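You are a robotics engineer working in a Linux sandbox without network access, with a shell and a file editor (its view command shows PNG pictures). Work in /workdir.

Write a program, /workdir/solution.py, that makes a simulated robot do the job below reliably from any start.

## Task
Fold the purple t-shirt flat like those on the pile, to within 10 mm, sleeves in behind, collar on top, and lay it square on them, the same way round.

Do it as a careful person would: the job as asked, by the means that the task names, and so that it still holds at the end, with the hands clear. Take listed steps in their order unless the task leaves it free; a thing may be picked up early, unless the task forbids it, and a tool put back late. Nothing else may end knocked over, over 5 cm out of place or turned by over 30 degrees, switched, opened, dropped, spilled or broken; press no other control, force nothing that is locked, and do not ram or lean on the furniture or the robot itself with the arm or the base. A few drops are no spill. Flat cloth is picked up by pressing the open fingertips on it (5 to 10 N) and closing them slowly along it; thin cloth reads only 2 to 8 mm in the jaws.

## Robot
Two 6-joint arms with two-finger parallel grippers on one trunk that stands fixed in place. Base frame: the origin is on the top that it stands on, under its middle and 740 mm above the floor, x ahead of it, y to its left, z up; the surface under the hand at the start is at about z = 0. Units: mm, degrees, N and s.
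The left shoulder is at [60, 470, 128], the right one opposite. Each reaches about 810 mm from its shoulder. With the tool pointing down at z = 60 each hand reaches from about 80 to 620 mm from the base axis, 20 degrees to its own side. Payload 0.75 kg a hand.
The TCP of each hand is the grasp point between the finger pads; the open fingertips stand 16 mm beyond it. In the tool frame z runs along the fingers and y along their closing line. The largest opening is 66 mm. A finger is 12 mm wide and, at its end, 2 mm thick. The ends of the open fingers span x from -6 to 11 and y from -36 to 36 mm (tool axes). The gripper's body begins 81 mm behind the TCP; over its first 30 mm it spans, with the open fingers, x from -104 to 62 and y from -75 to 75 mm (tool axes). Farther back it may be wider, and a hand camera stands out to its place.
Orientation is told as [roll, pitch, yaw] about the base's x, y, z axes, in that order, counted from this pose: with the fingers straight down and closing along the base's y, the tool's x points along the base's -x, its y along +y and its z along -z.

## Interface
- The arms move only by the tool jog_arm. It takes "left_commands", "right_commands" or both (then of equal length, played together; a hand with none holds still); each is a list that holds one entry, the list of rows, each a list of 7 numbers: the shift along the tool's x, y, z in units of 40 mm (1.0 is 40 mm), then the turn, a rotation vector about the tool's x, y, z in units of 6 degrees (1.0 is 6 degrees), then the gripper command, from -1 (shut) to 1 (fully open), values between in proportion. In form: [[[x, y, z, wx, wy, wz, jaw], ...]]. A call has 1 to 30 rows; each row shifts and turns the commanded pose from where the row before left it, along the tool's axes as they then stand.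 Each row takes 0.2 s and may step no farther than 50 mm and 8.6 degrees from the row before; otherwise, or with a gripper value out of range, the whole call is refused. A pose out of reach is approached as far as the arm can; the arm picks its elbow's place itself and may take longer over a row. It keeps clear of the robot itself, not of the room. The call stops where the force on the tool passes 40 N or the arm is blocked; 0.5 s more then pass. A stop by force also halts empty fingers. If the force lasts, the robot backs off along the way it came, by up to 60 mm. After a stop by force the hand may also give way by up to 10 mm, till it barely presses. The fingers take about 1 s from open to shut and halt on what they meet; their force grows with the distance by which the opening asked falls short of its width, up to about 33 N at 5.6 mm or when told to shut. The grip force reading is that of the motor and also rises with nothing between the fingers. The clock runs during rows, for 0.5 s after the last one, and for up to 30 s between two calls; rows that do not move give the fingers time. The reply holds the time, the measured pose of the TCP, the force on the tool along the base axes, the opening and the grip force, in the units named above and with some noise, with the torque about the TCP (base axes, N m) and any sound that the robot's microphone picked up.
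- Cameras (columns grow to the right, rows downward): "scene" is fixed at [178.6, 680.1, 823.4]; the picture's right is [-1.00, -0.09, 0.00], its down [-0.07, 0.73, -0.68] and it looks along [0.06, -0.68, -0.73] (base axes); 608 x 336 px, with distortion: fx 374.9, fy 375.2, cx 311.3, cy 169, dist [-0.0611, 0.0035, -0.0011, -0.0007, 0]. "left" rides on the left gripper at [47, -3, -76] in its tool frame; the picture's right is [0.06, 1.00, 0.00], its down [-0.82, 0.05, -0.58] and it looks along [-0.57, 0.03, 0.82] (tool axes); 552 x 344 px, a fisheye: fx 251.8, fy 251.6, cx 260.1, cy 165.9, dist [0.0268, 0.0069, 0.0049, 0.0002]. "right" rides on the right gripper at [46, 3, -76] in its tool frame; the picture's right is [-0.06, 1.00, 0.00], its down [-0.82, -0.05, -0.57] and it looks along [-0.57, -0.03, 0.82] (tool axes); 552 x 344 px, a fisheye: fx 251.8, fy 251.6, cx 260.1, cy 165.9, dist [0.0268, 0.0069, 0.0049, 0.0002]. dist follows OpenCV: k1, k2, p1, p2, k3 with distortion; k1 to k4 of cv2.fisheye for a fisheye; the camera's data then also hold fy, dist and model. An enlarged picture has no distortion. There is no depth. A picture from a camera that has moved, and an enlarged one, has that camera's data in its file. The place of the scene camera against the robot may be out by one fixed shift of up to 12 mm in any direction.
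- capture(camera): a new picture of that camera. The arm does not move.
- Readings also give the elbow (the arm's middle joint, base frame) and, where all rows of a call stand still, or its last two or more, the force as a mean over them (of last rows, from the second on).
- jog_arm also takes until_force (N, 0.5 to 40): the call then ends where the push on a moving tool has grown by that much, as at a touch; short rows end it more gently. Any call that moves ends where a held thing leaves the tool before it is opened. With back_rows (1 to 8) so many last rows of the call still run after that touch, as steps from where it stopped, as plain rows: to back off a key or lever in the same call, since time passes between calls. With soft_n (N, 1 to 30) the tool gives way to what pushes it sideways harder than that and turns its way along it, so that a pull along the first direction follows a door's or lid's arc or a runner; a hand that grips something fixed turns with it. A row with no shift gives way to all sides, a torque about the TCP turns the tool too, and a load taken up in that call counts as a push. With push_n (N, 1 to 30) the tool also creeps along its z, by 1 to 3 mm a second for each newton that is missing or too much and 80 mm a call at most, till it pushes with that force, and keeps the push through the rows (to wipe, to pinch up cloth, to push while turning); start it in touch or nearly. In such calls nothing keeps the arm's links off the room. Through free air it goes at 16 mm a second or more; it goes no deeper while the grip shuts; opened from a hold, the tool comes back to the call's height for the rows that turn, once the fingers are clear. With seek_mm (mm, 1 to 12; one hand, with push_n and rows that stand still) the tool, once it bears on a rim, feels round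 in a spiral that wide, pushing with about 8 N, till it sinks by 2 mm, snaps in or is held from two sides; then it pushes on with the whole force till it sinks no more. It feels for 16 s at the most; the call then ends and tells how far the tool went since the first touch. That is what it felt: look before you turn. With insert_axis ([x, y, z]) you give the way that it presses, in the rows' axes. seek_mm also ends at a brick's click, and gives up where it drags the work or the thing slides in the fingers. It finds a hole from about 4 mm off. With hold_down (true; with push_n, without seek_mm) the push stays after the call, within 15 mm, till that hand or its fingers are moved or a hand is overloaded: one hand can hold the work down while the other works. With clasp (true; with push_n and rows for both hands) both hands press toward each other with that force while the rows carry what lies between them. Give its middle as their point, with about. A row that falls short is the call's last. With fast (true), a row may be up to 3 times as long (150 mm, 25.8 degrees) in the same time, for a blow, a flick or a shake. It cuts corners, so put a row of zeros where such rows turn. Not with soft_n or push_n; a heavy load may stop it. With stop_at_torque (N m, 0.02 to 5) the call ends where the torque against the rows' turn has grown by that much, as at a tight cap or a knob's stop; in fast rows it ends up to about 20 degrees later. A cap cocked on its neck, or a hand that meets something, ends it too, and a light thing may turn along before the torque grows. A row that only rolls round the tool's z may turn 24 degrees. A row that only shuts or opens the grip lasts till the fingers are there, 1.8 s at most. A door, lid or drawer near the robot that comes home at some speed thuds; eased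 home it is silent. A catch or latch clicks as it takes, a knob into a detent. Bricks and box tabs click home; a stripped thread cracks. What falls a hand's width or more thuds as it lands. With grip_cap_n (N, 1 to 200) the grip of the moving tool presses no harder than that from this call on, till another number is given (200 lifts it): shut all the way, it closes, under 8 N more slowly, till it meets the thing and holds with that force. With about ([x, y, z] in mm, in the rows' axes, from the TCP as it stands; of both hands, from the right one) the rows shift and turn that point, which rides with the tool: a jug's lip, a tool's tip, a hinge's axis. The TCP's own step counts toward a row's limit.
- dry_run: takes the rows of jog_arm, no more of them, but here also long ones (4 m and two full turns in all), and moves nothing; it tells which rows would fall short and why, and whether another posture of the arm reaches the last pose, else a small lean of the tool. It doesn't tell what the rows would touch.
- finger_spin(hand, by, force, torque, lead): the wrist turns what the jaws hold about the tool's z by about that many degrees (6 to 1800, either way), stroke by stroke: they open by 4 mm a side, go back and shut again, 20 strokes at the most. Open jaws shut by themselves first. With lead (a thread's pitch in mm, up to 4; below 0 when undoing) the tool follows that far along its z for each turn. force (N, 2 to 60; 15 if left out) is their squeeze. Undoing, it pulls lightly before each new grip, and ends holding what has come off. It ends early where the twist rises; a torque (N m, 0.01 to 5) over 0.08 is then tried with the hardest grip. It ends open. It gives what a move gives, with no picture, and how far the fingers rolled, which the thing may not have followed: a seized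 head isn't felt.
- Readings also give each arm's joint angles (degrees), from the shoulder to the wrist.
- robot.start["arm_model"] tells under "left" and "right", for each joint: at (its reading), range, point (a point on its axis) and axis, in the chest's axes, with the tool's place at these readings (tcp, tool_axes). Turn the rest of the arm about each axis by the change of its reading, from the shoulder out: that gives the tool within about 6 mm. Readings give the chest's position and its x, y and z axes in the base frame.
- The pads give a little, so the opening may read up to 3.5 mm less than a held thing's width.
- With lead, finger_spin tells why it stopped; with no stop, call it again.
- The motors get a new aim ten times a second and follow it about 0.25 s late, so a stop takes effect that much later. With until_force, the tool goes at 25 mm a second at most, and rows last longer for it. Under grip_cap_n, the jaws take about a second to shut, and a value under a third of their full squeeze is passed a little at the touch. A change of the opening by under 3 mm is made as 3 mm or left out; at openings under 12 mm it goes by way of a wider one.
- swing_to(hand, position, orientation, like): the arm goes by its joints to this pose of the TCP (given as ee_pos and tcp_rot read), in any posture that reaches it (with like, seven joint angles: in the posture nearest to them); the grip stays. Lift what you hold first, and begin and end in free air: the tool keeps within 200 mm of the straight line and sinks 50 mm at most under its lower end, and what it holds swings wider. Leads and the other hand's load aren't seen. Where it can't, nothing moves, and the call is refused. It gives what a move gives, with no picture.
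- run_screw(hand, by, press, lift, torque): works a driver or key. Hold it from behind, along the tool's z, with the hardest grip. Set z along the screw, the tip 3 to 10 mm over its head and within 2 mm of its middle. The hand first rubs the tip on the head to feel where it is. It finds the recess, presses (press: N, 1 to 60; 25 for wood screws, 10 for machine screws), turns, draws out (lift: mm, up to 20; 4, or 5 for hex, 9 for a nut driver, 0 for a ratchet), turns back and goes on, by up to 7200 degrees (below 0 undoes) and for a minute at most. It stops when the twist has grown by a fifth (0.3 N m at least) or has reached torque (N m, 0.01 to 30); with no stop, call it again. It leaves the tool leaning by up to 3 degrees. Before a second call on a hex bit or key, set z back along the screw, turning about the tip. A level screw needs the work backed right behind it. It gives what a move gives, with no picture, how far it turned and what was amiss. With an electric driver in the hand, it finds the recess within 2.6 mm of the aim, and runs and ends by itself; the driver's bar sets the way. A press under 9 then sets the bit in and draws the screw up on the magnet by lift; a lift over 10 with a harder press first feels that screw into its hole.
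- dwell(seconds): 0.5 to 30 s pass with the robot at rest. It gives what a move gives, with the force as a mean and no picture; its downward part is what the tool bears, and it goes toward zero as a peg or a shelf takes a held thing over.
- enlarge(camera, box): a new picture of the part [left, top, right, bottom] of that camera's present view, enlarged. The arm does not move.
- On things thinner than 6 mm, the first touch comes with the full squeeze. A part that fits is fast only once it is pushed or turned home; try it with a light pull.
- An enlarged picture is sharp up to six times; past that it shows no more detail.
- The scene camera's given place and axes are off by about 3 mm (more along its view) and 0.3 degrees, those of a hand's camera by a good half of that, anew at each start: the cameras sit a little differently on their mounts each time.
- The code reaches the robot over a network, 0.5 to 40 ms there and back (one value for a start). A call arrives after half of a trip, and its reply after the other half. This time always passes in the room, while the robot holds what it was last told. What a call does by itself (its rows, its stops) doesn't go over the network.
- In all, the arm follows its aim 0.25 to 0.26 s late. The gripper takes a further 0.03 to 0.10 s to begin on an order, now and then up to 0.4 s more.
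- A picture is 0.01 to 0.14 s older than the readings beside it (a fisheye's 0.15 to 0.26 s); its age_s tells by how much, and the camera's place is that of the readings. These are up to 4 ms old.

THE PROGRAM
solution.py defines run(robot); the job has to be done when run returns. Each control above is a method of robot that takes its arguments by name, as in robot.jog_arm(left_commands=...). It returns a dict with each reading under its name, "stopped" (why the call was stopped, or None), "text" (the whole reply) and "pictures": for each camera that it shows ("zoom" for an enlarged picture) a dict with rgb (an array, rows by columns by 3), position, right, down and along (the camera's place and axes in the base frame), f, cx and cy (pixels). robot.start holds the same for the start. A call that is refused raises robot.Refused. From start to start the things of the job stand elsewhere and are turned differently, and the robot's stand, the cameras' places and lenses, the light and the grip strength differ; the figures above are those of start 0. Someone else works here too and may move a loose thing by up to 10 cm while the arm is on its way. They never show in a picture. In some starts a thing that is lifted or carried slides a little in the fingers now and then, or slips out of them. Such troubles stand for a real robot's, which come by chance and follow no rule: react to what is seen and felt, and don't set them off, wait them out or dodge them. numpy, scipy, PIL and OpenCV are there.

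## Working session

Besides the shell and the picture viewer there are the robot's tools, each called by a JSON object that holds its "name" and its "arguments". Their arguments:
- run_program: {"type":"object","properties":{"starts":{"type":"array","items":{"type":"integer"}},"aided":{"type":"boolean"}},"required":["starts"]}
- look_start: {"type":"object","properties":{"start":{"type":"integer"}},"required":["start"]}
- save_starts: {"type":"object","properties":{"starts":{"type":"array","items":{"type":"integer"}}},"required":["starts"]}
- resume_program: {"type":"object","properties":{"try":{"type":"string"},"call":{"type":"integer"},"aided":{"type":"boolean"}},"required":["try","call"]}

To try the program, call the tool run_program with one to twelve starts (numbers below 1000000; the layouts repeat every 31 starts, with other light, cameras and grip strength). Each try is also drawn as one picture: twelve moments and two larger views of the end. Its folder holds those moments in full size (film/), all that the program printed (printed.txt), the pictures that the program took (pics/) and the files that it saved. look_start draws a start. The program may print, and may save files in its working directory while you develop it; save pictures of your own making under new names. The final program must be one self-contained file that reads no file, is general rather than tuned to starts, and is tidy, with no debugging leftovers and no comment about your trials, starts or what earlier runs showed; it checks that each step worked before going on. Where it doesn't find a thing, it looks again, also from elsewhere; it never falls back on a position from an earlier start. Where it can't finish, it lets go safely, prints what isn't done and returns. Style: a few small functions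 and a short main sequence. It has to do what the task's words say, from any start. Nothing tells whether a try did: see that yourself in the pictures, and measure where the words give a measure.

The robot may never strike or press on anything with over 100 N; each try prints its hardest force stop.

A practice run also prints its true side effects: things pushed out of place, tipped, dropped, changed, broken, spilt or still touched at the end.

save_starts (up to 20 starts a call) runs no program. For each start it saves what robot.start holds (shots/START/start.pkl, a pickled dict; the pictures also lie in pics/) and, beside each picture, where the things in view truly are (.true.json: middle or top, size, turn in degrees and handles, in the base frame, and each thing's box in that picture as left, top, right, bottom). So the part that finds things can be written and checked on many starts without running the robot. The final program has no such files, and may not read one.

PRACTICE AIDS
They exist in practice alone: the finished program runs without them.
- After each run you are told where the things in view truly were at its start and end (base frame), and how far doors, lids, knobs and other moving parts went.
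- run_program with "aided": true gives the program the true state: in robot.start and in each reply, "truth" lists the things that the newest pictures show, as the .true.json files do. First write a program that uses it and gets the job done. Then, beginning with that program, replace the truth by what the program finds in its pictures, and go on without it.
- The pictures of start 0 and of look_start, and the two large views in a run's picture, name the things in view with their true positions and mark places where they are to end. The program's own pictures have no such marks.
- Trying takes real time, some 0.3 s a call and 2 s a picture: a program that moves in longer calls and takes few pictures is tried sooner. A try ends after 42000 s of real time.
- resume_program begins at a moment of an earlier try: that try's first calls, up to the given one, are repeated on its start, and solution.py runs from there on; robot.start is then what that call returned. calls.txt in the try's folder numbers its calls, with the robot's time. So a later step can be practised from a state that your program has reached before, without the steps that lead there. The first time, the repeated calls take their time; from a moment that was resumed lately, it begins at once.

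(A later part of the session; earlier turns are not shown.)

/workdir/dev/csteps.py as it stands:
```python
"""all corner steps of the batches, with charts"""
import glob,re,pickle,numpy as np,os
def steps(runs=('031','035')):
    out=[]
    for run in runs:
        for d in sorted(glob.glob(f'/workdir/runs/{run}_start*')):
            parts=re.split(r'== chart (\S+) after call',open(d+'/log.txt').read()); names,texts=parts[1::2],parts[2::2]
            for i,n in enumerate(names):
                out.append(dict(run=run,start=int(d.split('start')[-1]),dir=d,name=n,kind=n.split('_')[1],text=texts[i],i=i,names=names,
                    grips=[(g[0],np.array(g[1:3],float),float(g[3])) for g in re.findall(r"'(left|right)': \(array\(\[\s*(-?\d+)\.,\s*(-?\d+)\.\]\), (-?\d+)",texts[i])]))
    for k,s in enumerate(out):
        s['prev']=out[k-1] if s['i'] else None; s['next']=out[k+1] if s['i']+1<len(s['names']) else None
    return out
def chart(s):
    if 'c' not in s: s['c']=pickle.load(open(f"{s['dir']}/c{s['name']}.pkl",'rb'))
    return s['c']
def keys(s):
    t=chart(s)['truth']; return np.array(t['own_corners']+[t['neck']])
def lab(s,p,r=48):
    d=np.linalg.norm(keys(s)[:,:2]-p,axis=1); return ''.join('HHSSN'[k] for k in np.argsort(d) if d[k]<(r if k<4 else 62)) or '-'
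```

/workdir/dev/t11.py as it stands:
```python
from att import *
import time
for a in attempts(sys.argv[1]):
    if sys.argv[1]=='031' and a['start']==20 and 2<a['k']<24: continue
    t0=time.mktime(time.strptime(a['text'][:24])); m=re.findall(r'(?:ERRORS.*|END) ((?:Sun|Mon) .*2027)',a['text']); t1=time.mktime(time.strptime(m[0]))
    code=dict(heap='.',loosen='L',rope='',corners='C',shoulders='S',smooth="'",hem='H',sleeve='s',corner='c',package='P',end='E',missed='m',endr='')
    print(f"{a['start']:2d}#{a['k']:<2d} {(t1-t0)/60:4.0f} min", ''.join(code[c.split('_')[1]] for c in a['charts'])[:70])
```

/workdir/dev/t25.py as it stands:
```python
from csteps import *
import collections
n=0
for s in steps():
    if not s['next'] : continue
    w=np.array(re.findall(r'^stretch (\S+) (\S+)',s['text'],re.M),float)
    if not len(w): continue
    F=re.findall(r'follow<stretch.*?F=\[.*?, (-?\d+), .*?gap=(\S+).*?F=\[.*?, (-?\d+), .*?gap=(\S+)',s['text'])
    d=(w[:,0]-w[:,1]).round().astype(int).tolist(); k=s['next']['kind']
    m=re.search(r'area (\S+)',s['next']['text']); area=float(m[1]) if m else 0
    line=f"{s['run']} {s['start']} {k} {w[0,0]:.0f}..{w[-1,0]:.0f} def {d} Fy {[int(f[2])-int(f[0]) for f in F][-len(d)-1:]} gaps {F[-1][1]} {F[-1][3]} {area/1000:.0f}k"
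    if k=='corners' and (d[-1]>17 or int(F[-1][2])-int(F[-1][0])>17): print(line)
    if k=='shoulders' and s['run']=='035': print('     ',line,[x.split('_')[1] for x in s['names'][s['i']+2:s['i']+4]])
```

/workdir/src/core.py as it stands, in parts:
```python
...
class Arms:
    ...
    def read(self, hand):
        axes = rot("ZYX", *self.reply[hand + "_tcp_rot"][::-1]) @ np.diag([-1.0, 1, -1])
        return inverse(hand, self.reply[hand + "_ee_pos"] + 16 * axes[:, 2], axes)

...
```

```bash
cd /workdir/dev; time python3 t25.py 2>&1 | tail -80; nproc; df -h /workdir | tail -1; ls /workdir/runs | wc -l
```

```text
031 11 corners 359..449 def [-3, 2, 5, 13] Fy [4, -3, 6, 3, 20] gaps 6.1 5.8 73k
031 11 corners 403..463 def [1, 6, 11] Fy [6, -3, 4, 18] gaps 5.0 4.3 97k
031 2 corners 387..507 def [4, 7, 8, 8, 13] Fy [0, 5, 11, 0, 7, 18] gaps 4.8 3.1 94k
031 20 corners 368..368 def [22] Fy [2, 2] gaps 3.8 3.2 83k
031 20 corners 327..327 def [19] Fy [-2, 1] gaps 4.8 4.8 76k
031 20 corners 339..339 def [19] Fy [2, -5] gaps 6.5 4.2 80k
031 20 corners 360..360 def [21] Fy [0, 4] gaps 4.0 3.5 77k
031 27 corners 319..319 def [18] Fy [7, 11] gaps 5.2 5.2 60k
      035 10 shoulders 318..318 def [12] Fy [-1, 10] gaps 4.2 3.4 122k ['smooth', 'shoulders']
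      035 10 shoulders 282..282 def [13] Fy [-9, 13] gaps 3.0 3.0 138k ['smooth', 'rope']
035 10 corners 408..498 def [1, 4, 7, 10] Fy [7, -4, 9, 11, 18] gaps 3.4 3.4 97k
      035 10 shoulders 289..289 def [16] Fy [0, 14] gaps 2.7 2.3 131k ['smooth', 'shoulders']
      035 10 shoulders 296..296 def [9] Fy [-4, 13] gaps 2.7 3.0 131k ['smooth', 'rope']
      035 13 shoulders 318..318 def [14] Fy [2, 13] gaps 3.3 2.6 113k ['shoulders', 'smooth']
      035 13 shoulders 272..272 def [12] Fy [-7, 11] gaps 3.3 3.0 131k ['smooth', 'rope']
      035 13 shoulders 342..370 def [6, 17] Fy [2, 11, 0] gaps 5.2 3.0 135k ['smooth', 'heap']
      035 13 shoulders 361..361 def [15] Fy [7, 1] gaps 4.8 3.0 139k ['smooth', 'sleeve']
      035 13 shoulders 331..331 def [17] Fy [3, 9] gaps 4.1 3.0 133k ['smooth', 'heap']
      035 13 shoulders 268..268 def [18] Fy [-1, 4] gaps 2.6 2.2 126k ['smooth', 'shoulders']
      035 13 shoulders 274..274 def [20] Fy [-7, 11] gaps 3.0 2.6 133k ['smooth', 'rope']
      035 13 shoulders 334..334 def [13] Fy [3, 11] gaps 3.0 3.7 141k ['smooth', 'sleeve']
      035 17 shoulders 370..370 def [11] Fy [4, 7] gaps 2.2 3.3 137k ['heap', 'shoulders']
      035 17 shoulders 351..370 def [8, 19] Fy [5, -1, 12] gaps 3.0 3.7 138k ['heap', 'loosen']
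      035 17 shoulders 346..346 def [16] Fy [2, 9] gaps 3.7 3.0 132k ['heap', 'shoulders']
      035 17 shoulders 350..350 def [33] Fy [7, 2] gaps 1.9 3.3 136k ['heap', 'loosen']
      035 18 shoulders 365..370 def [8, 12] Fy [-1, 10, 5] gaps 3.3 2.4 143k ['smooth', 'sleeve']
      035 19 shoulders 328..328 def [10] Fy [-4, 11] gaps 3.0 3.8 137k ['smooth', 'sleeve']
      035 19 shoulders 310..310 def [9] Fy [8, -1] gaps 2.7 2.4 125k ['smooth', 'shoulders']
      035 19 shoulders 290..290 def [19] Fy [5, 14] gaps 3.8 4.6 134k ['smooth', 'sleeve']
      035 19 shoulders 291..291 def [9] Fy [6, 0] gaps 3.8 3.5 111k ['shoulders', 'smooth']
      035 19 shoulders 307..307 def [10] Fy [5, 9] gaps 3.8 4.3 125k ['smooth', 'rope']
035 19 corners 396..486 def [7, 5, 9, 15] Fy [-2, 10, 10, -2, 19] gaps 3.8 5.4 75k
      035 19 shoulders 330..330 def [10] Fy [7, 11] gaps 3.0 3.5 133k ['smooth', 'sleeve']
      035 21 shoulders 309..309 def [16] Fy [0, 14] gaps 3.7 2.7 121k ['rope', 'corners']
      035 21 shoulders 358..358 def [10] Fy [6, 11] gaps 3.1 2.4 140k ['smooth', 'sleeve']
      035 24 shoulders 334..364 def [8, 25] Fy [5, 2, 14] gaps 2.6 2.9 140k ['smooth', 'shoulders']
      035 24 shoulders 298..298 def [24] Fy [-2, 17] gaps 2.6 2.9 136k ['smooth', 'sleeve']
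      035 24 shoulders 329..370 def [3, 3, 11] Fy [1, 11, -1, 11] gaps 1.7 2.3 123k ['smooth', 'shoulders']
      035 24 shoulders 287..287 def [16] Fy [5, 11] gaps 2.3 3.8 137k ['smooth', 'rope']
      035 24 shoulders 342..342 def [16] Fy [1, -3] gaps 2.9 2.3 143k ['smooth', 'sleeve']
      035 25 shoulders 334..334 def [17] Fy [2, 12] gaps 3.1 3.1 139k ['smooth', 'sleeve']
      035 25 shoulders 370..370 def [9] Fy [5, 0] gaps 3.4 2.4 132k ['smooth', 'heap']
      035 25 shoulders 361..361 def [13] Fy [7, 0] gaps 2.4 4.2 130k ['smooth', 'heap']
      035 25 shoulders 354..370 def [7, 13] Fy [2, 0, 7] gaps 2.4 2.7 143k ['smooth', 'sleeve']
      035 26 shoulders 310..310 def [12] Fy [-3, 11] gaps 2.9 4.0 138k ['smooth', 'sleeve']
      035 26 shoulders 324..324 def [14] Fy [-1, 9] gaps 3.2 2.2 86k ['rope', 'corners']
      035 27 shoulders 314..314 def [14] Fy [1, 12] gaps 4.5 3.9 122k ['smooth', 'shoulders']
      035 27 shoulders 283..283 def [20] Fy [0, 13] gaps 2.9 5.5 133k ['smooth', 'rope']
      035 27 shoulders 363..370 def [7, 12] Fy [-3, 10, 10] gaps 3.1 5.2 135k ['smooth', 'sleeve']
      035 28 shoulders 298..298 def [15] Fy [-3, 1] gaps 4.3 3.4 105k ['rope', 'corners']
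035 28 corners 337..337 def [18] Fy [-1, 11] gaps 3.8 4.2 63k
035 28 corners 353..353 def [18] Fy [-1, -5] gaps 3.9 4.6 86k
      035 28 shoulders 324..370 def [9, 8, 18] Fy [-1, 9, -1, 8] gaps 3.0 1.9 133k ['smooth', 'shoulders']
      035 28 shoulders 301..301 def [25] Fy [1, 15] gaps 2.9 3.0 142k ['smooth', 'sleeve']
      035 4 shoulders 353..370 def [8, 15] Fy [10, 10, 2] gaps 3.4 2.8 135k ['heap', 'sleeve']
      035 4 shoulders 336..366 def [8, 21] Fy [-2, 12, 3] gaps 4.3 2.8 141k ['heap', 'sleeve']
      035 4 shoulders 364..364 def [11] Fy [3, -3] gaps 8.1 2.8 124k ['heap', 'heap']
2
/dev/vda        252G  6.2G   75G   8% /
156
real	0m0.204s
user	0m0.235s
sys	0m0.018s
```

```bash
cd /workdir/runs; grep -h -B3 "robot's body" 035_start{4,17,25}/log.txt | cut -c1-520 | head -90
```

```text
#174 touch<slide<smooth<lay_by_shoulders t=320.0 dt=2.5 real=2 | l p=[166, 364, 56] F=[0, -2, 2] gap=60.1
#175 touch<slide<smooth<lay_by_shoulders t=321.1 dt=1.1 real=10 | l p=[166, 366, 22] F=[0, -1, 4] gap=60.1
lag {'left': array([ 0.5, -0. ,  0.6])}
#176 rise<slide<smooth<lay_by_shoulders t=323.1 dt=2.0 real=36 | l p=[148, 382, 36] F=[-2, 1, 1] gap=60.1 left hand out of reach, approached as far as the arm can: row 7 (row 7: the arm would meet the robot's body; short by 13.0 mm and 8.0 degrees)
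Letting go: a pose was out of reach
#177 recover<unfold<attempt t=324.3 dt=1.2 real=4 | l p=[148, 381, 36] F=[-2, 1, 0] gap=62.9 left hand out of reach, approached as far as the arm can: row 1 (row 1: the arm would meet the robot's body; short by 5.0 mm and 6.0 degrees)
--
#389 touch<slide<smooth<lay_by_shoulders t=706.5 dt=2.7 real=2 | l p=[180, 382, 60] F=[0, -2, 1] gap=58.3
#390 touch<slide<smooth<lay_by_shoulders t=707.6 dt=1.1 real=9 | l p=[178, 382, 27] F=[1, 0, 2] gap=58.3
lag {'left': array([ 1. , -0.6,  1. ])}
#391 rise<slide<smooth<lay_by_shoulders t=709.2 dt=1.6 real=30 | l p=[159, 398, 27] F=[-2, 1, -1] gap=58.3 left hand out of reach, approached as far as the arm can: row 5 (row 5: the arm would meet the robot's body; short by 7.0 mm and 4.0 degrees)
Letting go: a pose was out of reach
#392 recover<unfold<attempt t=709.9 dt=0.7 real=12 | l p=[159, 398, 27] F=[-1, 1, 0] gap=62.0 left hand out of reach, approached as far as the arm can: row 1 (row 1: the arm would meet the robot's body; short by 4.0 mm and 2.0 degrees)
--
== chart 46_corners after call 657 {'centre': [321.0, 272.0, 8.0], 'top_z': 36.0, 'own_corners': [[176.0, 388.0, 2.0], [181.0, 99.0, 2.0], [429.0, 47.0, 4.0], [428.0, 497.0, 5.0]], 'lies_open': 0.68, 'neck': [392.0, 274.0, 2.0]}
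shirt 3 [145.1 221.9] angle 8 shear 4 area 97676.0 neck 0.00 sh 0.00 0.00 hem 0.85 sides 0.92 0.97 all 0.53 sleeves 0.32 0.18 False
touch 161 {'left': (array([164., 333.]), -166, array([254., 376., 495., -25.,   0.,  -0.]), array([ -14.,  -21.,   53.,  -11.,  119., -100.])), 'right': (array([182., 109.]), -166, array([155., 103., 495., -25.,   0.,   0.]), array([82., 12., 47., -6., 48.,  4.]))}
#658 touch<pinch<take<lay_by_hem t=1215.9 dt=7.2 real=6 | l p=[142, 357, 64] F=[1, 0, 2] gap=42.8 | r p=[157, 114, 51] F=[0, 1, 3] gap=41.9 left hand out of reach, approached as far as the arm can: row 29 (row 29: the arm would meet the robot's body; short by 8.0 mm and 0.0 degrees)
--
#728 touch<slide<smooth<lay_by_shoulders t=1353.4 dt=2.5 real=2 | l p=[176, 387, 55] F=[0, -1, 2] gap=60.1
#729 touch<slide<smooth<lay_by_shoulders t=1354.6 dt=1.2 real=14 | l p=[179, 384, 23] F=[-2, 2, 21] gap=59.8
lag {'left': array([ 1.1, -0.3,  0.8])}
#730 rise<slide<smooth<lay_by_shoulders t=1356.5 dt=1.9 real=44 | l p=[156, 397, 28] F=[-2, 2, 0] gap=60.1 left hand out of reach, approached as far as the arm can: row 7 (row 7: the arm would meet the robot's body; short by 11.0 mm and 7.0 degrees)
Letting go: a pose was out of reach
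#731 recover<unfold<attempt t=1357.8 dt=1.3 real=20 | l p=[156, 397, 28] F=[-1, 1, 1] gap=62.9 left hand out of reach, approached as far as the arm can: row 1 (row 1: the arm would meet the robot's body; short by 4.0 mm and 4.0 degrees)
--
== chart 52_heap after call 738 {'centre': [257.0, 256.0, 4.0], 'top_z': 32.0, 'own_corners': [[492.0, 381.0, 2.0], [459.0, 75.0, 2.0], [113.0, 33.0, 8.0], [213.0, 502.0, 1.0]], 'lies_open': 0.9, 'neck': [99.0, 273.0, 2.0]}
shirt 3 [481.8 202.5] angle 172 shear 3 area 132952.0 neck 0.37 sh 1.00 0.75 hem 0.98 sides 0.92 1.00 all 0.82 sleeves 0.97 0.47 False
touch 808 {'left': (array([199., 416.]), 177, array([587., 275., 432.,  -1.,   0.,  -0.]), array([-17.,  14.,  45.,  -8.,  68.,  76.])), 'right': (array([123.,  99.]), 177, array([502., -44., 432.,  -1.,   0.,   0.]), array([ 46.,  21.,  39.,  -7.,  58., -39.]))}
#739 touch<pinch<take<lay_by_shoulders t=1374.8 dt=6.4 real=85 | l p=[179, 421, 93] F=[5, -3, 14] gap=42.2 | r p=[83, 113, 68] F=[1, 2, 1] gap=41.9 left hand out of reach, approached as far as the arm can: row 25 (row 25: the arm would meet the robot's body; short by 17.0 mm and 7.0 degrees)
--
shirt 3 [499.2 195.4] angle 163 shear 2 area 133452.0 neck 0.97 sh 1.00 1.00 hem 0.96 sides 1.00 1.00 all 0.79 sleeves 0.53 0.00 False
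touch 415 {'left': (array([223., 451.]), 164, array([587., 335., 432.,   4.,   0.,  -0.]), array([-14.,  13.,  44.,  -4.,  72.,  87.])), 'right': (array([119., 148.]), 164, array([502.,  16., 432.,   4.,   0.,   0.]), array([ 48.,  25.,  41.,   3.,  41., -31.]))}
#353 touch<pinch<take<lay_by_shoulders t=670.8 dt=5.9 real=5 | l p=[211, 462, 44] F=[0, 1, 2] gap=42.2 | r p=[114, 153, 51] F=[0, 4, 1] gap=41.4
#354 touch<pinch<take<lay_by_shoulders t=672.0 dt=1.2 real=13 | l p=[212, 464, 18] F=[2, 0, 2] gap=42.2 | r p=[116, 155, 21] F=[-1, 4, 8] gap=41.4 left hand out of reach, approached as far as the arm can: row 3 (row 3: the arm would meet the robot's body; short by 8.0 mm and 0.0 degrees)
The cloth is thick here: a pose was out of reach
lag {'left': array([ 1. , -0.6,  7.6]), 'right': array([-0.3,  1.3,  3.8])}
#355 pinch<take<lay_by_shoulders<unfold t=672.8 dt=0.8 real=19 | l p=[211, 464, 18] F=[1, 1, 3] gap=42.2 | r p=[118, 159, 22] F=[-1, -5, 11] gap=41.4 left hand out of reach, approached as far as the arm can: row 1 (row 1: the arm would meet the robot's body; short by 9.0 mm and 1.0 degrees)
--
== chart 25_smooth after call 405 {'centre': [274.0, 192.0, 3.0], 'top_z': 25.0, 'own_corners': [[518.0, 274.0, 12.0], [454.0, -23.0, 10.0], [114.0, -10.0, 6.0], [210.0, 438.0, 16.0]], 'lies_open': 0.93, 'neck': [88.0, 246.0, 2.0]}
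shirt 2 [492.7 121.2] angle 163 shear -4 area 139180.0 neck 1.00 sh 1.00 1.00 hem 1.00 sides 1.00 1.00 all 0.90 sleeves 1.00 0.29 False
touch 314 {'left': (array([185., 361.]), 163, array([579., 211., 444.,  -1.,   0.,  -0.]), array([-23.,  18.,  39., -10.,  66.,  84.])), 'right': (array([117.,  94.]), 163, array([510., -50., 444.,  -1.,   0.,   0.]), array([ 42.,  18.,  46.,   3.,  49., -31.]))}
#406 touch<pinch<take<lay_by_shoulders t=739.7 dt=6.7 real=5 | l p=[177, 378, 78] F=[1, 0, 1] gap=42.2 | r p=[95, 102, 41] F=[0, 1, 1] gap=41.7 left hand out of reach, approached as far as the arm can: row 26 (row 26: the arm would meet the robot's body; short by 26.0 mm and 0.0 degrees)
--
touch 275 {'left': (array([206., 385.]), 162, array([587., 240., 432.,  -1.,   0.,  -0.]), array([-18.,  15.,  47., -15.,  63.,  90.])), 'right': (array([123.,  62.]), 162, array([502., -79., 432.,  -1.,   0.,   0.]), array([ 45.,  19.,  39., -11.,  65., -27.]))}
#413 touch<pinch<take<lay_by_shoulders t=762.1 dt=7.3 real=5 | l p=[207, 453, 166] F=[2, -2, 0] gap=42.0 | r p=[82, 11, 156] F=[0, -7, -1] gap=41.0
#414 touch<pinch<take<lay_by_shoulders t=763.5 dt=1.4 real=1 | l p=[196, 393, 59] F=[3, -2, 5] gap=41.3 | r p=[94, 72, 50] F=[0, 2, 1] gap=41.0
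#415 touch<pinch<take<lay_by_shoulders t=764.4 dt=0.9 real=1 | l p=[197, 393, 50] F=[3, -2, 5] gap=41.3 | r p=[96, 72, 32] F=[0, 1, 1] gap=41.0 left hand out of reach, approached as far as the arm can: row 2 (row 2: the arm would meet the robot's body; short by 9.0 mm and 0.0 degrees)
The cloth is thick here: a pose was out of reach
lag {'left': array([ 2.5, -3.6, 27.3]), 'right': array([-0.7,  0.7, 16.3])}
#416 pinch<take<lay_by_shoulders<unfold t=765.1 dt=0.7 real=6 | l p=[197, 393, 50] F=[3, -3, 6] gap=41.3 | r p=[97, 71, 19] F=[-1, 1, 9] gap=41.0 left hand out of reach, approached as far as the arm can: row 1 (row 1: the arm would meet the robot's body; short by 15.0 mm and 1.0 degrees)
--
shirt 2 [482.1  96.8] angle 158 shear 3 area 135688.0 neck 0.60 sh 1.00 1.00 hem 0.98 sides 1.00 1.00 all 0.85 sleeves 0.35 1.00 False
touch 72 {'left': (array([204., 347.]), 159, array([579., 211., 444.,   7.,   0.,  -0.]), array([ -27.,   13.,   49.,    4.,   57., -103.])), 'right': (array([108., 109.]), 159, array([510., -50., 444.,   7.,   0.,   0.]), array([ 47.,  18.,  45., -15.,  49., -27.]))}
#730 touch<pinch<take<lay_by_shoulders t=1362.9 dt=5.4 real=4 | l p=[192, 368, 55] F=[0, 0, 2] gap=41.7 | r p=[85, 120, 41] F=[0, 0, 2] gap=43.2
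#731 touch<pinch<take<lay_by_shoulders t=1364.0 dt=1.1 real=10 | l p=[191, 368, 27] F=[0, 0, 2] gap=41.7 | r p=[86, 123, 20] F=[0, 5, 10] gap=43.2 left hand out of reach, approached as far as the arm can: row 3 (row 3: the arm would meet the robot's body; short by 6.0 mm and 0.0 degrees)
The cloth is thick here: a pose was out of reach
lag {'left': array([ 1. , -1.5,  6.1]), 'right': array([2.3, 1.3, 3.9])}
#732 pinch<take<lay_by_shoulders<unfold t=1364.7 dt=0.7 real=12 | l p=[191, 368, 26] F=[0, 0, 1] gap=41.7 | r p=[86, 124, 19] F=[0, 2, 14] gap=43.4 left hand out of reach, approached as far as the arm can: row 1 (row 1: the arm would meet the robot's body; short by 11.0 mm and 1.0 degrees)
--
#742 touch<pinch<take<lay_by_shoulders t=1387.1 dt=7.2 real=4 | l p=[208, 388, 52] F=[0, 0, 1] gap=43.2 | r p=[72, 75, 36] F=[0, 1, 1] gap=41.3
#743 touch<pinch<take<lay_by_shoulders t=1388.2 dt=1.1 real=14 | l p=[208, 386, 19] F=[-1, 0, 9] gap=42.7 | r p=[76, 75, 19] F=[-1, 3, 11] gap=41.1
lag {'left': array([-0.1, -0.5,  0. ]), 'right': array([-3.3,  0. ,  3.7])}
#744 pinch<take<lay_by_shoulders<unfold t=1388.9 dt=0.7 real=16 | l p=[208, 386, 19] F=[-3, 2, 15] gap=42.3 | r p=[77, 77, 19] F=[-1, 1, 16] gap=41.3 left hand out of reach, approached as far as the arm can: row 1 (row 1: the arm would meet the robot's body; short by 5.0 mm and 0.0 degrees)
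```

```bash
cd /workdir/dev; cat dry.py | head -80; cat sim.py
```

```text
"""dry.py START RUN CHART: run the resumed experiment on the kinematic stand-in"""
import sys,os,pickle,glob,numpy as np,sim,lib
from lib import A,Ro,R0,SH
n,run,ch=int(sys.argv[1]),sys.argv[2],sys.argv[3]
os.system(f'rm -rf /tmp/m_start{n}'); os.makedirs(f'/tmp/m_start{n}'); os.chdir(f'/tmp/m_start{n}')
os.environ['FLAT']='1'; S=sim.load(); m=sim.Sim(n,S); m.shapes=m.clip(*eval(os.environ.get("CLIP","-92,92")))
c=pickle.load(open(glob.glob(f'/workdir/runs/{run}_start{n}/c{ch}_*.pkl')[0],'rb')); d,a,_=pickle.load(open(f"/workdir/runs/{run}_start{n}/s{os.environ.get('CALL',c['call'])}.state",'rb'))
for h in SH:
    t,R=S.forward(h,a['command'][h]); m.P[h]=[t-16*R[:,2],R]; m.d[h]=a['offset'][h]
m.start=dict(m.jog_arm(),truth=m.start['truth']); m.start['pictures']=m.r['pictures']; S.run(m)
"""kinematic stand-in with a flat painted table: python sim.py START"""
import sys,os,pickle,json,importlib.util,numpy as np,cv2
sys.path.insert(0,'/workdir/dev'); import lib
from lib import A,Ro,R0,SH
S_clip=lambda s,a,b:s.S.Frame(A([505.,110]),161).world(np.c_[s.S.PATTERN[:,0].clip(-92,92),s.S.PATTERN[:,1].clip(a,b)])
class Sim:
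    class Refused(Exception): pass
    def __init__(s,n,S):
        s.S=S; s.start=pickle.load(open(f'/workdir/shots/{n}/start.pkl','rb')); s.start['truth']=json.load(open(f'/workdir/shots/{n}/pics/000_scene.true.json'))['things']
        s.r=dict(s.start); s.P={h:list(lib.pose(s.r,h)) for h in SH}; s.rng=np.random.default_rng(n)
        s.d={h:np.r_[0,0,0,s.rng.uniform(-4,4,3)] for h in SH}; s.log=[]
        s.mount={h:(s.P[h][1].T@(c['position']-s.P[h][0]),s.P[h][1].T@np.c_[c['right'],c['down'],c['along']]) for h,c in s.start['pictures'].items() if h in SH}
        t=max([t for t in s.start['truth'] if 'folded' in t['name']] or [dict(centre=[110,-190,52],yaw=-90)],key=lambda t:t['centre'][2]); s.pile=S.Frame(A(t['centre'][:2]),t['yaw']+90)
        s.shapes=[A([t for t in s.start['truth'] if 'choir' in t['name']][0]['corners'])[:,:2]]
        F=S.Frame; P=S.PATTERN; box=lambda a,b,c,d:A([[a,c],[b,c],[b,d],[a,d]],float); f=F(A([505.,110]),161); g=F(A([190.,230]),-21)
        rope=[A([[345,520],[290,200],[340,90],[400,250]],float)]; tri=[F(A([627.,236]),207).world(np.c_[P[:,0],P[:,1].clip(200,500)])]
        clip=lambda a,b,c=0:[f.world(np.c_[P[:,0].clip(a,b),P[:,1].clip(c,500)])]
        s.script=[rope,tri,clip(-300,300)]; s.clip=clip; s.tail=True
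        s.tri=F(A([520.,60]),140)
        if os.environ.get('FLAT'): s.shapes=clip(-300,300); s.script=[]; s.d={h:np.zeros(6) for h in SH}
    def jog_arm(s,**k):
        r=dict(s.r); r['text']=''; s.log.append(k)
        for h in SH:
            for row in k.get(h+'_commands',[[]])[0]:
                assert np.linalg.norm(row[:3])*40<=50 and np.linalg.norm(row[3:6])*6<=8.6 and abs(row[6])<=1,row
                p,R=s.P[h]; s.P[h]=[p+R@row[:3]*40,R@Ro.from_rotvec(A(row[3:6])*6,degrees=True).as_matrix()]
                if not lib.ok(h,*s.P[h],0): s.bad=getattr(s,'bad',0)+1; (s.bad<4) and print('   sim: unreachable',h,s.P[h][0].round(),lib.ik(h,*s.P[h]))
                r[h+'_finger_gap']=max(8,33*(row[6]+1))
            r[h+'_ee_pos']=s.P[h][0].round(1).tolist(); r[h+'_tcp_rot']=Ro.from_matrix(s.P[h][1]@R0).as_euler('xyz',degrees=True).round(1).tolist()
        if any(s.r[h+'_finger_gap']<9<r[h+'_finger_gap'] for h in SH) and s.script: s.shapes=s.script.pop(0)
        elif not s.script and any(s.r[h+'_finger_gap']<9<r[h+'_finger_gap'] for h in SH):
            import traceback; fr=sys._getframe(); L={}
            while fr: L[fr.f_code.co_name]=fr.f_locals; fr=fr.f_back
            if 'fold_corner' in L: s.shapes=s.clip(-92,300) if L['fold_corner']['side']<0 else s.clip(-92,92)
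            if 'fold_side' in L: s.shapes=s.clip(-92,300)
            if 'fold_half' in L: s.shapes=s.clip(-92,92,205)
            if 'fold_down' in L: s.shapes=[A(s.clip(-92,92)[0]*0+S_clip(s,0,222))]
            if 'transfer' in L or 'carry_over' in L: s.shapes=[]
            if 'take_back' in L: raise TimeoutError('done')
        r['time']+=0.5+0.2*max(len(k.get(h+'_commands',[[]])[0]) for h in SH); s.r=r; return r
    def enlarge(s,**k): return {}
    def capture(s,camera):
        if camera=='scene': return {}
        h=camera; p,R=s.P[h]; t,R=s.S.forward(h,s.S.inverse(h,p+16*R[:,2],R)+s.d[h]); p=t-16*R[:,2]
        c=dict(s.start['pictures'][h]); c['position']=p+R@s.mount[h][0]; c['right'],c['down'],c['along']=(R@s.mount[h][1]).T
        im=np.full((344*2,552*2,3),(200,190,170),np.uint8)
        def poly(P,z,col):
            P=np.concatenate([np.linspace(a,b,12) for a,b in zip(P,np.roll(P,-1,0))]); u=lib.project(c,np.c_[P,np.full(len(P),z)])
            cv2.fillPoly(im,[((u*2+.5)*16).astype(np.int32)],col,cv2.LINE_AA,4)
        box=lambda a,b,v=0:s.pile.world(A([[-a,v-b],[a,v-b],[a,v+b],[-a,v+b]]))
        for P in s.shapes: poly(P,3,(90,60,130))
        poly(box(94,114),62,(90,60,130)); poly(box(20,22,-19),62,(220,170,60)); poly(box(67,5,-74),62,(210,200,210))
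        c['rgb']=cv2.resize(im,(552,344),interpolation=cv2.INTER_AREA); return {'pictures':{h:c}}
def load():
    sp=importlib.util.spec_from_file_location('sol','/workdir/solution.py'); S=importlib.util.module_from_spec(sp); sys.modules['sol']=S; sp.loader.exec_module(S); return S
if __name__=='__main__':
    n=int(sys.argv[1]); os.system(f'rm -rf /tmp/m_start{n}'); os.makedirs(f'/tmp/m_start{n}'); os.chdir(f'/tmp/m_start{n}')
    S=load(); m=Sim(n,S); S.run(m); print(m.d)
```

```bash
cd /workdir/dev; cat sites.py; grep -h -m1 "^bench" ../runs/03[15]_start*/log.txt | cut -c1-200; for d in ../runs/03[15]_start*; do echo -n "$d "; grep -h -m1 "^pile" $d/log.txt | cut -c1-80; done
```

```text
import sys,json,pickle,numpy as np,cv2
sys.path.insert(0,'/workdir/dev'); import sim
S=sim.load(); from types import SimpleNamespace as NS
grid,Frame,norm=S.grid,S.Frame,S.norm
DRAG=int(sys.argv[1]); HW=int(sys.argv[2])
outline=S.trace(S.PATTERN,25)[0]
swept=np.vstack([outline,outline+[0,DRAG],grid(np.linspace(-HW,HW,15),[435+DRAG])])
ims=[]
for n in range(31):
    T=pickle.load(open('/workdir/dev/truth.pkl','rb'))[n]
    t=max([t for t in T if 'folded' in t['name']],key=lambda t:t['centre'][2]); pile=Frame(np.array(t['centre'][:2]),t['yaw']+90)
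    best=(1e9,)
    for angle in range(135,191,5):
        o=grid(range(400,580,10),range(0,330,10)); F=Frame(np.zeros(2),angle)
        p=o[:,None]+F.world(swept)
        gaps=[(abs(pile.local(p))-[95,115]).max(-1)-15,norm(p)-60,norm(p-S.SHOULDER['left'][:2])-100,570-p[...,0],p[...,0]-30]
        clash=sum(np.maximum(0,-g.min(1)) for g in gaps)
        reach=norm(o[:,None]+F.world([[-62,0],[-62,410]])-S.SHOULDER['right'][:2]).max(1)
        c=3*clash+reach; i=c.argmin()
        if c[i]<best[0]: best=(c[i],o[i],angle,clash[i],reach[i],[round(min(0,g[i].min())) for g in gaps])
    print(n,pile.origin,round(S.wrap(pile.angle)),best[1],best[2],round(best[3]),round(best[4]),best[5])
    im=np.full((200,260,3),255,np.uint8); px=lambda p:np.c_[(600-np.atleast_2d(p)[:,1])/4,(720-np.atleast_2d(p)[:,0])/4].astype(np.int32)
    cv2.polylines(im,[px(Frame(best[1],best[2]).world(S.PATTERN))],True,(200,0,200))
    cv2.polylines(im,[px(pile.world(np.array([[1,1],[1,-1],[-1,-1],[-1,1]])*[95,115]))],True,(0,0,200))
    for q in T:
        if 'shirt' not in q['name']:
            cv2.polylines(im,[px(Frame(np.array(q['centre'][:2]),q['yaw']+90).world(np.array([[1,1],[1,-1],[-1,-1],[-1,1]])*np.array(q['size'][:2])/2))],True,(0,150,0))
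    cv2.circle(im,tuple(px([0,0])[0]),11,0); cv2.circle(im,tuple(px([60,470])[0]),25,0); cv2.putText(im,str(n),(2,12),0,.5,0); im[-1]=0; im[:,-1]=0; ims.append(im)
ims.append(ims[0]*0)
cv2.imwrite('/tmp/a.png',np.vstack([np.hstack(ims[i:i+8]) for i in range(0,32,8)]))
bench Frame(origin=array([505.,  95.]), angle=160) Frame(origin=array([445., 150.]), angle=180) -20
bench Frame(origin=array([505.,  95.]), angle=160) Frame(origin=array([445., 145.]), angle=180) -20
bench Frame(origin=array([505.,  95.]), angle=160) Frame(origin=array([445., 145.]), angle=180) -20
bench Frame(origin=array([505.,  95.]), angle=160) Frame(origin=array([445., 145.]), angle=180) -20
bench Frame(origin=array([505.,  95.]), angle=160) Frame(origin=array([445., 145.]), angle=180) -20
bench Frame(origin=array([505., 130.]), angle=160) Frame(origin=array([445., 240.]), angle=180) 18.0950591035958
bench Frame(origin=array([505.,  95.]), angle=160) Frame(origin=array([445., 180.]), angle=180) -1.6602350366206906
bench Frame(origin=array([505.,  95.]), angle=160) Frame(origin=array([445., 145.]), angle=180) -20
bench Frame(origin=array([505.,  95.]), angle=160) Frame(origin=array([445., 145.]), angle=180) -20
bench Frame(origin=array([505.,  95.]), angle=160) Frame(origin=array([445., 145.]), angle=180) -20
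bench Frame(origin=array([505.,  95.]), angle=160) Frame(origin=array([445., 145.]), angle=180) -20
bench Frame(origin=array([505.,  95.]), angle=160) Frame(origin=array([445., 145.]), angle=180) -20
bench Frame(origin=array([505.,  95.]), angle=160) Frame(origin=array([445., 145.]), angle=180) -20
bench Frame(origin=array([505.,  95.]), angle=160) Frame(origin=array([445., 145.]), angle=180) -20
bench Frame(origin=array([505., 190.]), angle=160) Frame(origin=array([445., 240.]), angle=180) 33.29730956806456
bench Frame(origin=array([505.,  95.]), angle=160) Frame(origin=array([445., 145.]), angle=180) -20
bench Frame(origin=array([505.,  95.]), angle=160) Frame(origin=array([445., 195.]), angle=180) -19.345609253602333
bench Frame(origin=array([505.,  95.]), angle=160) Frame(origin=array([445., 145.]), angle=180) -20
bench Frame(origin=array([505.,  95.]), angle=160) Frame(origin=array([445., 145.]), angle=180) -20
bench Frame(origin=array([505.,  95.]), angle=160) Frame(origin=array([445., 145.]), angle=180) -20
bench Frame(origin=array([505.,  95.]), angle=160) Frame(origin=array([445., 145.]), angle=180) -20
bench Frame(origin=array([505.,  95.]), angle=160) Frame(origin=array([445., 145.]), angle=180) -20
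bench Frame(origin=array([505.,  95.]), angle=160) Frame(origin=array([445., 145.]), angle=180) -20
bench Frame(origin=array([505., 135.]), angle=160) Frame(origin=array([445., 245.]), angle=180) 16.66443029539495
../runs/031_start0 pile Frame(origin=array([ 179.8, -183.5]), angle=np.float64(13.175425820652023))
../runs/031_start1 pile Frame(origin=array([ 257.8, -279.3]), angle=np.float64(-4.202397240763744))
../runs/031_start11 pile Frame(origin=array([  12.8, -195.9]), angle=np.float64(-1.4985563881917443)
../runs/031_start12 pile Frame(origin=array([ 257.9, -256.6]), angle=np.float64(22.639014339503547))
../runs/031_start14 pile Frame(origin=array([ 124.3, -220.4]), angle=np.float64(24.06042327517885)) 
../runs/031_start2 pile Frame(origin=array([ 285. , -121.3]), angle=np.float64(-0.03073321022726816
../runs/031_start20 pile Frame(origin=array([ 193.1, -156.7]), angle=np.float64(8.32346712829839)) [
../runs/031_start21 pile Frame(origin=array([  67.8, -206.7]), angle=np.float64(3.3826379197025744))
../runs/031_start24 pile Frame(origin=array([ 116.8, -256.2]), angle=np.float64(-0.4319745391533587)
../runs/031_start26 pile Frame(origin=array([ 220.7, -187.3]), angle=np.float64(-18.947845653372767)
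../runs/031_start27 pile Frame(origin=array([ 205.7, -217.5]), angle=np.float64(18.680612829625503))
../runs/031_start3 pile Frame(origin=array([ 235.3, -257.6]), angle=np.float64(-33.03641334609249))
../runs/035_start10 pile Frame(origin=array([ 231.8, -277.1]), angle=np.float64(-26.725857725165298)
../runs/035_start13 pile Frame(origin=array([ 260.1, -227.5]), angle=np.float64(-25.59173784050357))
../runs/035_start17 pile Frame(origin=array([237.6, -73.7]), angle=np.float64(-14.861740719147846)) 
../runs/035_start18 pile Frame(origin=array([ 127.1, -233.2]), angle=np.float64(-34.31700298528867))
../runs/035_start19 pile Frame(origin=array([ 265. , -160.9]), angle=np.float64(1.0159740494644467))
../runs/035_start21 pile Frame(origin=array([  67.8, -206.6]), angle=np.float64(3.532865616432588)) 
../runs/035_start24 pile Frame(origin=array([ 118.8, -257.3]), angle=np.float64(-0.8208293378941534)
../runs/035_start25 pile Frame(origin=array([ 243.7, -268.1]), angle=np.float64(-31.196381062560647)
../runs/035_start26 pile Frame(origin=array([ 224.2, -189.5]), angle=np.float64(-19.473275050822195)
../runs/035_start27 pile Frame(origin=array([ 205.1, -219.5]), angle=np.float64(18.180907622199285))
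../runs/035_start28 pile Frame(origin=array([ 124.6, -220.7]), angle=np.float64(10.223305468789519))
../runs/035_start4 pile Frame(origin=array([ 305.9, -120.6]), angle=np.float64(-1.0900743691878603)
```

```bash
cd /workdir/dev; python3 t11.py 035; python3 t11.py 031; python3 att.py 035 | cut -c1-260
```

```text
 4#1    75 min .LCLLCS.scscPE
 4#2    80 min .LLCS.scscPE
 4#3   117 min .LCCLC.C.LCS..L
10#1   272 min .LCCCCLCLLCHCS'S'CCS'S'CCCCL
13#1    95 min .LCSS'CS'.S'scscPE
13#2   190 min .LCHCS'..LCCCCS'S'CS'scscPE
17#1   256 min .LCLC.CLCS.S.LCS.S.LLCLCLLCCHC
18#1    47 min .LCS'scscPE
18#2    18 min .
19#1    74 min .LCLCHS'scscPE
19#2    83 min .LLCS'S'scscPE
19#3   107 min .LCHCSS'CS'scscPmPE
21#1    68 min .LCSCS'scscPE
21#2   205 min .LCLCCC..LCCLL.LCCC
24#1    58 min .LCS'S'scscPE
24#2   160 min .LCCHS'S'CCCCS'scscPE
24#3    62 min .LCLLC
25#1    80 min .LCCCS'scscPE
25#2    92 min .LCCS'..scscPE
25#3   118 min .LCLCCLCS'.S'scscPE
26#1   108 min .LCLCLCHS'scscPE
26#2   163 min .LCCCSCCCLC.LC
27#1   219 min .LCCCHCCCS'S'CCCCS'scscPmPE
27#2    56 min .LCHC
28#1   256 min .LCCLCLCLCSCCLCLCCCHS'S'scscPE
 0#1   117 min .LCLCLCCHSSSCS'scscPE
 0#2    45 min .LLCS'scscPE
 0#3   122 min .LCSCLCCCSS'S'CSCSCCCL
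 1#1    68 min .LCSS'S'CS'scscPE
 1#2   138 min .LCCLCLCLCCS'S'S'CS'scscPE
 1#3    48 min .LCCHS'scscPE
 2#1    47 min .LCS'S'.scscPE
 2#2    71 min .LLLLCCHS'S'.scscPE
 2#3    53 min .LC.SC.S'scscPE
 2#4    37 min .LCCS's
 2#5    12 min .CS's
 2#6    52 min .CS'S..CCS'scscPE
 3#1    58 min .LCS'S'S'scscPmPmPE
 3#2    68 min .LCCHCS'S'S'scscPE
 3#3    41 min .LCS'S'scsc
 3#4   102 min .LCC.LCLLCLLCS'S'S'scscPE
11#1    88 min .LCS'S'S'CS'S'.CS'scsc
11#2    60 min .LLCHS'.CS'S'scscPE
11#3    97 min .LCCHCSCCS'S'.scscPE
11#4    43 min .LCCLLCS'.S'C
12#1    45 min .LCS'scscPE
12#2    55 min .LCCS'S'S'scscPE
12#3    40 min .LLCS'S'scscPE
12#4    70 min .LCCS'S'S'CS'scscPE
12#5    59 min .LCCCCHS'scscPE
14#1   120 min .LCLCCLCS'S'S'CCS'S'scscPE
14#2    95 min .LCCCCLCSCSS'scscPE
14#3    69 min .LCLCCS'S'S'CS'scscPE
20#1    48 min .LCS'S'scscPE
20#2    31 min .LCS.....................
20#24   72 min ..............SCCS'S'S'CS'scscPE
20#25   47 min .LC..LCS'S'S'C
21#1    69 min .LCCHCS'scscPmPmPm
21#2    57 min .LLCSS'S'CS'scscPE
21#3    67 min .LCCSCS'scscPE
21#4    65 min .LCCCS'S'scscPmPmPm
24#1    76 min .LCLCCS'S'scscPE
24#2    83 min .LCCHCS'S'S'CS'S'scscPE
24#3    68 min .LCCHS'S'S'scscPE
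24#4    56 min .LCLCS'S'S'C.C
26#1    45 min .LCS'scscPE
26#2    65 min .LC.CCHS'S'scscPE
26#3    55 min .LCCS'S'S'scscPE
26#4    99 min .LCCHCS'S'S'CCS'scscPmPE
27#1    46 min .LCS'scscPmPmPm
27#2    80 min .LLCLCSCS'S'S'scscPE
27#3    68 min .LCCS'S'S'CS'sc
27#4    21 min .S'S'scscPE
27#5    70 min .LCCSCCS'SS'CSS
 4#1  [37, 30, 66, 16] | t 0.2 w186/186 l215 n  6 |8/8 6/7 6/7           | W192 dW  6 du  4 near116 far122 col -2 t -0.5 f0.92 max 0.9
 4#2  [37, 30, 70, 24] | t-2.2 w179/179 l211 n  5 |9/8 7/7 7/8           | W177 dW -2 du -1 near114 far116 col-12 t  2.1 f0.91 max 1.5
13#1  [31, 22, 70, 16] | t 1.4 w188/188 l203 n -6 |7/7 6/7 6/7           | W193 dW  5 du  5 near100 far126 col  6 t -1.7 f0.92 max 1.3
13#2  [37, 22, 70, 24] | t 1.4 w196/196 l211 n -1 |8/7 7/7 7/7           | W196 dW  0 du -3 near122 far119 col  2 t  0.8 f0.88 max 1.4
18#1  [31, 22, 66, 16] | t 1.2 w183/190 l218 n -3 |8/6 7/5 7/4           | W194 dW  4 du -5 near106 far128 col -1 t  3.0 f0.93 max 1.1
19#1  [31, 22, 66, 16] | t 2.8 w181/181 l210 n  1 |8/8 7/7 7/7           | W184 dW  3 du  5 near108 far129 col  6 t -2.5 f0.94 max 1.1
19#2  [37, 22, 66, 24] | t 2.6 w186/187 l209 n 12 |7/7 6/6 5/6           | W194 dW  7 du -4 near113 far123 col -6 t  0.7 f0.91 max 0.9
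19#3  [37, 22, 66, 16] | t-0.3 w184/184 l206 n 18 |8/5 8/7 7/7 7/7       | W192 dW  8 du  3 near114 far126 col  1 t -1.5 f0.88 max 1.4
21#1  [37, 30, 66, 24] | t 1.7 w169/174 l219 n  2 |10/7 8/6 8/6          
24#1  [31, 30, 66, 16] | t-1.0 w182/187 l214 n  3 |7/7 6/6 6/7           | W197 dW 10 du -2 near119 far114 col-12 t  5.6 f0.90 max 1.9
24#2  [31, 22, 70, 24] | t 1.2 w187/187 l213 n -5 |7/7 6/7 5/7           | W205 dW 18 du -1 near119 far113 col  8 t -1.1 f0.93 max 2.9
25#1  [31, 30, 70, 16] | t 1.5 w192/192 l205 n  2 |9/8 8/7 7/7           | W188 dW -4 du  2 near107 far119 col -4 t  1.2 f0.87 max 1.1
25#2  [37, 30, 70, 24] | t 1.4 w188/188 l210 n  1 |8/8 7/7 7/7           
25#3  [37, 30, 66, 16] | t 0.5 w180/184 l206 n -4 |9/9 7/8 8/8           | W182 dW -2 du  7 near110 far111 col 20 t -4.9 f0.93 max 0.9
26#1  [37, 22, 66, 24] | t 9.0 w185/185 l212 n  6 |8/9 7/8 8/8           | W185 dW -0 du  2 near113 far119 col-17 t  4.5 f0.94 max 0.9
27#1  [37, 22, 66, 16] | t 0.9 w187/188 l216 n -1 |7/5 7/7 6/7 6/6       | W187 dW -1 du -3 near118 far134 col -7 t  2.3 f0.90 max 2.7
28#1  [37, 22, 66, 24] | t-3.3 w183/183 l209 n -2 |8/8 7/8 7/8           | W190 dW  7 du -1 near120 far122 col-12 t  2.1 f0.91 max 1.6
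```

```bash
cd /workdir/dev; cat > t28.py <<'E'
import glob,re,collections,sys,numpy as np
T=collections.defaultdict(list)
for f in glob.glob(f'/workdir/runs/{sys.argv[1]}_start*/log.txt'):
    for m in re.finditer(r'^#\d+ (\S+) t=\S+ dt=(\S+) real=(\d+)',open(f).read(),re.M): T[m[1]].append((float(m[2]),float(m[3])))
tot=sum(r for v in T.values() for _,r in v)
for k,v in sorted(T.items(),key=lambda kv:-sum(r for _,r in kv[1]))[:32]:
    v=np.array(v); print(f'{k:60s} n={len(v):4d} dt={v[:,0].mean():5.1f} real={v[:,1].mean():5.0f} share={v[:,1].sum()/tot:.3f}')
print(tot/60)
E
python3 t28.py 035; grep -n -A32 -m1 "chart 02_" ../runs/035_start24/log.txt | cut -c1-250
```

```text
carry<drag_out<lay_by_corners                                n= 262 dt=  4.2 real=   88 share=0.127
follow<stretch<lay                                           n= 416 dt=  2.0 real=   44 share=0.102
touch<pinch<lay_by_corners<unfold                            n= 225 dt=  3.5 real=   73 share=0.092
take<cover<lay_by_corners<unfold                             n= 199 dt=  3.7 real=   78 share=0.086
pinch<carry<drag_out<lay_by_corners                          n= 131 dt=  4.2 real=   91 share=0.066
pinch<lay_by_corners<unfold<attempt                          n= 111 dt=  3.9 real=   94 share=0.058
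carry<drag_out<loosen                                        n=  88 dt=  4.0 real=  100 share=0.049
follow<lay<lay_by_corners                                    n= 110 dt=  3.3 real=   77 share=0.047
touch<pinch<carry<drag_out                                   n= 429 dt=  3.2 real=   12 share=0.028
rise<release<lay<lay_by_corners                              n= 110 dt=  2.1 real=   40 share=0.025
follow<lay<lay_by_shoulders                                  n=  45 dt=  4.9 real=   99 share=0.025
follow<transfer<retry                                        n=  34 dt=  4.2 real=  129 share=0.024
pinch<carry<drag_out<loosen                                  n=  44 dt=  3.2 real=   98 share=0.024
pinch<carry<drag_out<take_back                               n=  30 dt=  3.3 real=  112 share=0.019
pinch<take<lay_by_shoulders<unfold                           n=  62 dt=  2.1 real=   48 share=0.017
take<cover<look<look_round                                   n= 577 dt=  3.2 real=    5 share=0.015
rise<slide<smooth<lay_by_shoulders                           n=  76 dt=  2.0 real=   34 share=0.014
carry<drag_out<take_back                                     n=  26 dt=  3.8 real=   91 share=0.013
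rise<release<let_trail<loosen                                n=  44 dt=  2.0 real=   40 share=0.010
rise<release<lay<lay_by_shoulders                            n=  45 dt=  2.1 real=   37 share=0.009
touch<pinch<carry<flip                                       n= 192 dt=  3.3 real=    8 share=0.009
pinch<carry<flip<fold_sleeve                                 n=  35 dt=  2.1 real=   45 share=0.009
carry<flip<fold_sleeve                                       n=  34 dt=  2.2 real=   45 share=0.008
pinch<carry<flip<fold_corner                                 n=  34 dt=  2.2 real=   43 share=0.008
carry<flip<fold_corner                                       n=  34 dt=  2.1 real=   43 share=0.008
recover<unfold<attempt                                       n=  42 dt=  3.8 real=   34 share=0.008
carry<flip<fold_half                                         n=  17 dt=  3.3 real=   81 share=0.008
touch<slide<smooth<lay_by_shoulders                          n= 161 dt=  2.7 real=    8 share=0.007
recover<find_shirt<attempt                                   n=  60 dt=  2.8 real=   21 share=0.007
touch<pinch<take<lay_by_shoulders                            n= 114 dt=  3.6 real=   11 share=0.007
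rise<release<flip<fold_corner                                n=  34 dt=  2.0 real=   34 share=0.006
pinch<transfer<retry<fold                                    n=  19 dt=  2.2 real=   61 share=0.006
3003.75
50:== chart 02_loosen after call 66 {'centre': [367.0, 335.0, 15.0], 'top_z': 52.0, 'own_corners': [[372.0, 111.0, 2.0], [281.0, 209.0, 8.0], [288.0, 460.0, 1.0], [378.0, 223.0, 1.0]], 'lies_open': 0.38, 'neck': [364.0, 457.0, 2.0]}
51-shirt 3 [ 27.4 363.7] angle -12 shear -3 area 56040.0 neck 0.70 sh 1.00 0.25 hem 0.00 sides 0.00 0.00 all 0.26 sleeves 0.71 0.03 False
52-touch 31 {'left': (array([362., 130.]), 170, array([345., 405., 125.,   0.,   0.,   0.,   0.]), array([-13., -10., 118.,   0.,  72.,  87.]))}
53-#67 touch<pinch<carry<drag_out t=117.3 dt=3.5 real=2 | l p=[364, 120, 54] F=[1, 1, 1] gap=59.7
54-#68 touch<pinch<carry<drag_out t=118.4 dt=1.1 real=10 | l p=[362, 120, 18] F=[1, -1, 1] gap=59.7
55-lag {'left': array([ 1.5,  1.1, -0.2])}
56-#69 pinch<carry<drag_out<lay_by_corners t=124.4 dt=6.0 real=100 | l p=[360, 115, 17] F=[-3, -1, 15] gap=7.0
57-   snap pinch left 70
58-   out {'left': array([-5., -0.])}
59-#71 carry<drag_out<lay_by_corners t=130.9 dt=6.5 real=112 | l p=[341, 167, 366] F=[1, -2, 2] gap=4.1
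60-#72 carry<drag_out<lay_by_corners t=132.9 dt=2.0 real=44 | l p=[351, 396, 141] F=[4, -1, 0] gap=4.1
61-   off {'left': [2.0, -2.0, 0.0]}
62-#73 take<cover<lay_by_corners<unfold t=137.2 dt=4.3 real=85 | r p=[323, 153, 285] F=[-3, -4, -1] gap=66.1
63-#75 take<cover<lay_by_corners<unfold t=138.8 dt=1.6 real=30 | r p=[391, 70, 309] F=[0, -2, -3] gap=66.1
64-== chart 03_rope after call 76 {'centre': [338.0, 257.0, 36.0], 'top_z': 153.0, 'own_corners': [[351.0, 395.0, 122.0], [364.0, 331.0, 2.0], [320.0, 63.0, 3.0], [382.0, 219.0, 1.0]], 'lies_open': 0.29, 'neck': [361.0, 219.0, 1.0]}
65-touch 25 {'right': (array([321.,  83.]), 205, array([200., -95., 340.,   4.,   0.,   0.]), array([ 69.,  11.,  51.,   3., 111., -49.]))}
66-#77 touch<pinch<lay_by_corners<unfold t=145.7 dt=6.9 real=126 | r p=[325, 76, 74] F=[0, 2, 2] gap=60.0
67-#78 touch<pinch<lay_by_corners<unfold t=146.4 dt=0.7 real=14 | r p=[325, 75, 48] F=[1, 1, 1] gap=60.0
68-#79 touch<pinch<lay_by_corners<unfold t=147.6 dt=1.2 real=22 | r p=[323, 77, 19] F=[0, 3, 2] gap=60.0
69-lag {'right': array([-0.4,  0.6, -0.3])}
70-#80 pinch<lay_by_corners<unfold<attempt t=150.5 dt=2.9 real=60 | r p=[325, 79, 16] F=[-1, -2, 11] gap=4.3
71-   snap pinch right 81
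72-   out {'right': array([ 1., -2.])}
73-#82 follow<stretch<lay t=153.2 dt=2.7 real=51 | l p=[202, 298, 353] F=[-1, 2, -4] gap=4.1 | r p=[190, -18, 347] F=[1, 8, 5] gap=4.1
74-   off {'left': [-0.0, 0.0, -3.0], 'right': [-5.0, 1.0, -4.0]}
75-#83 follow<stretch<lay t=154.3 dt=1.1 real=23 | l p=[201, 313, 356] F=[1, -3, 2] gap=4.1 | r p=[195, -34, 350] F=[1, 8, 5] gap=4.1
76-   off {'left': [-1.0, 0.0, -0.0], 'right': [-2.0, 1.0, -3.0]}
77-stretch 353.00094378684554 341.093821748808
78-   snap hang scene 84
79-#85 follow<lay<lay_by_corners t=157.7 dt=3.4 real=64 | l p=[428, 307, 29] F=[-4, 2, 0] gap=4.1 | r p=[424, -32, 27] F=[-8, -8, 0] gap=4.1
80-   off {'left': [-0.0, -1.0, 1.0], 'right': [2.0, -3.0, 1.0]}
81-   snap laid scene 86
82-   snap held left 87
```

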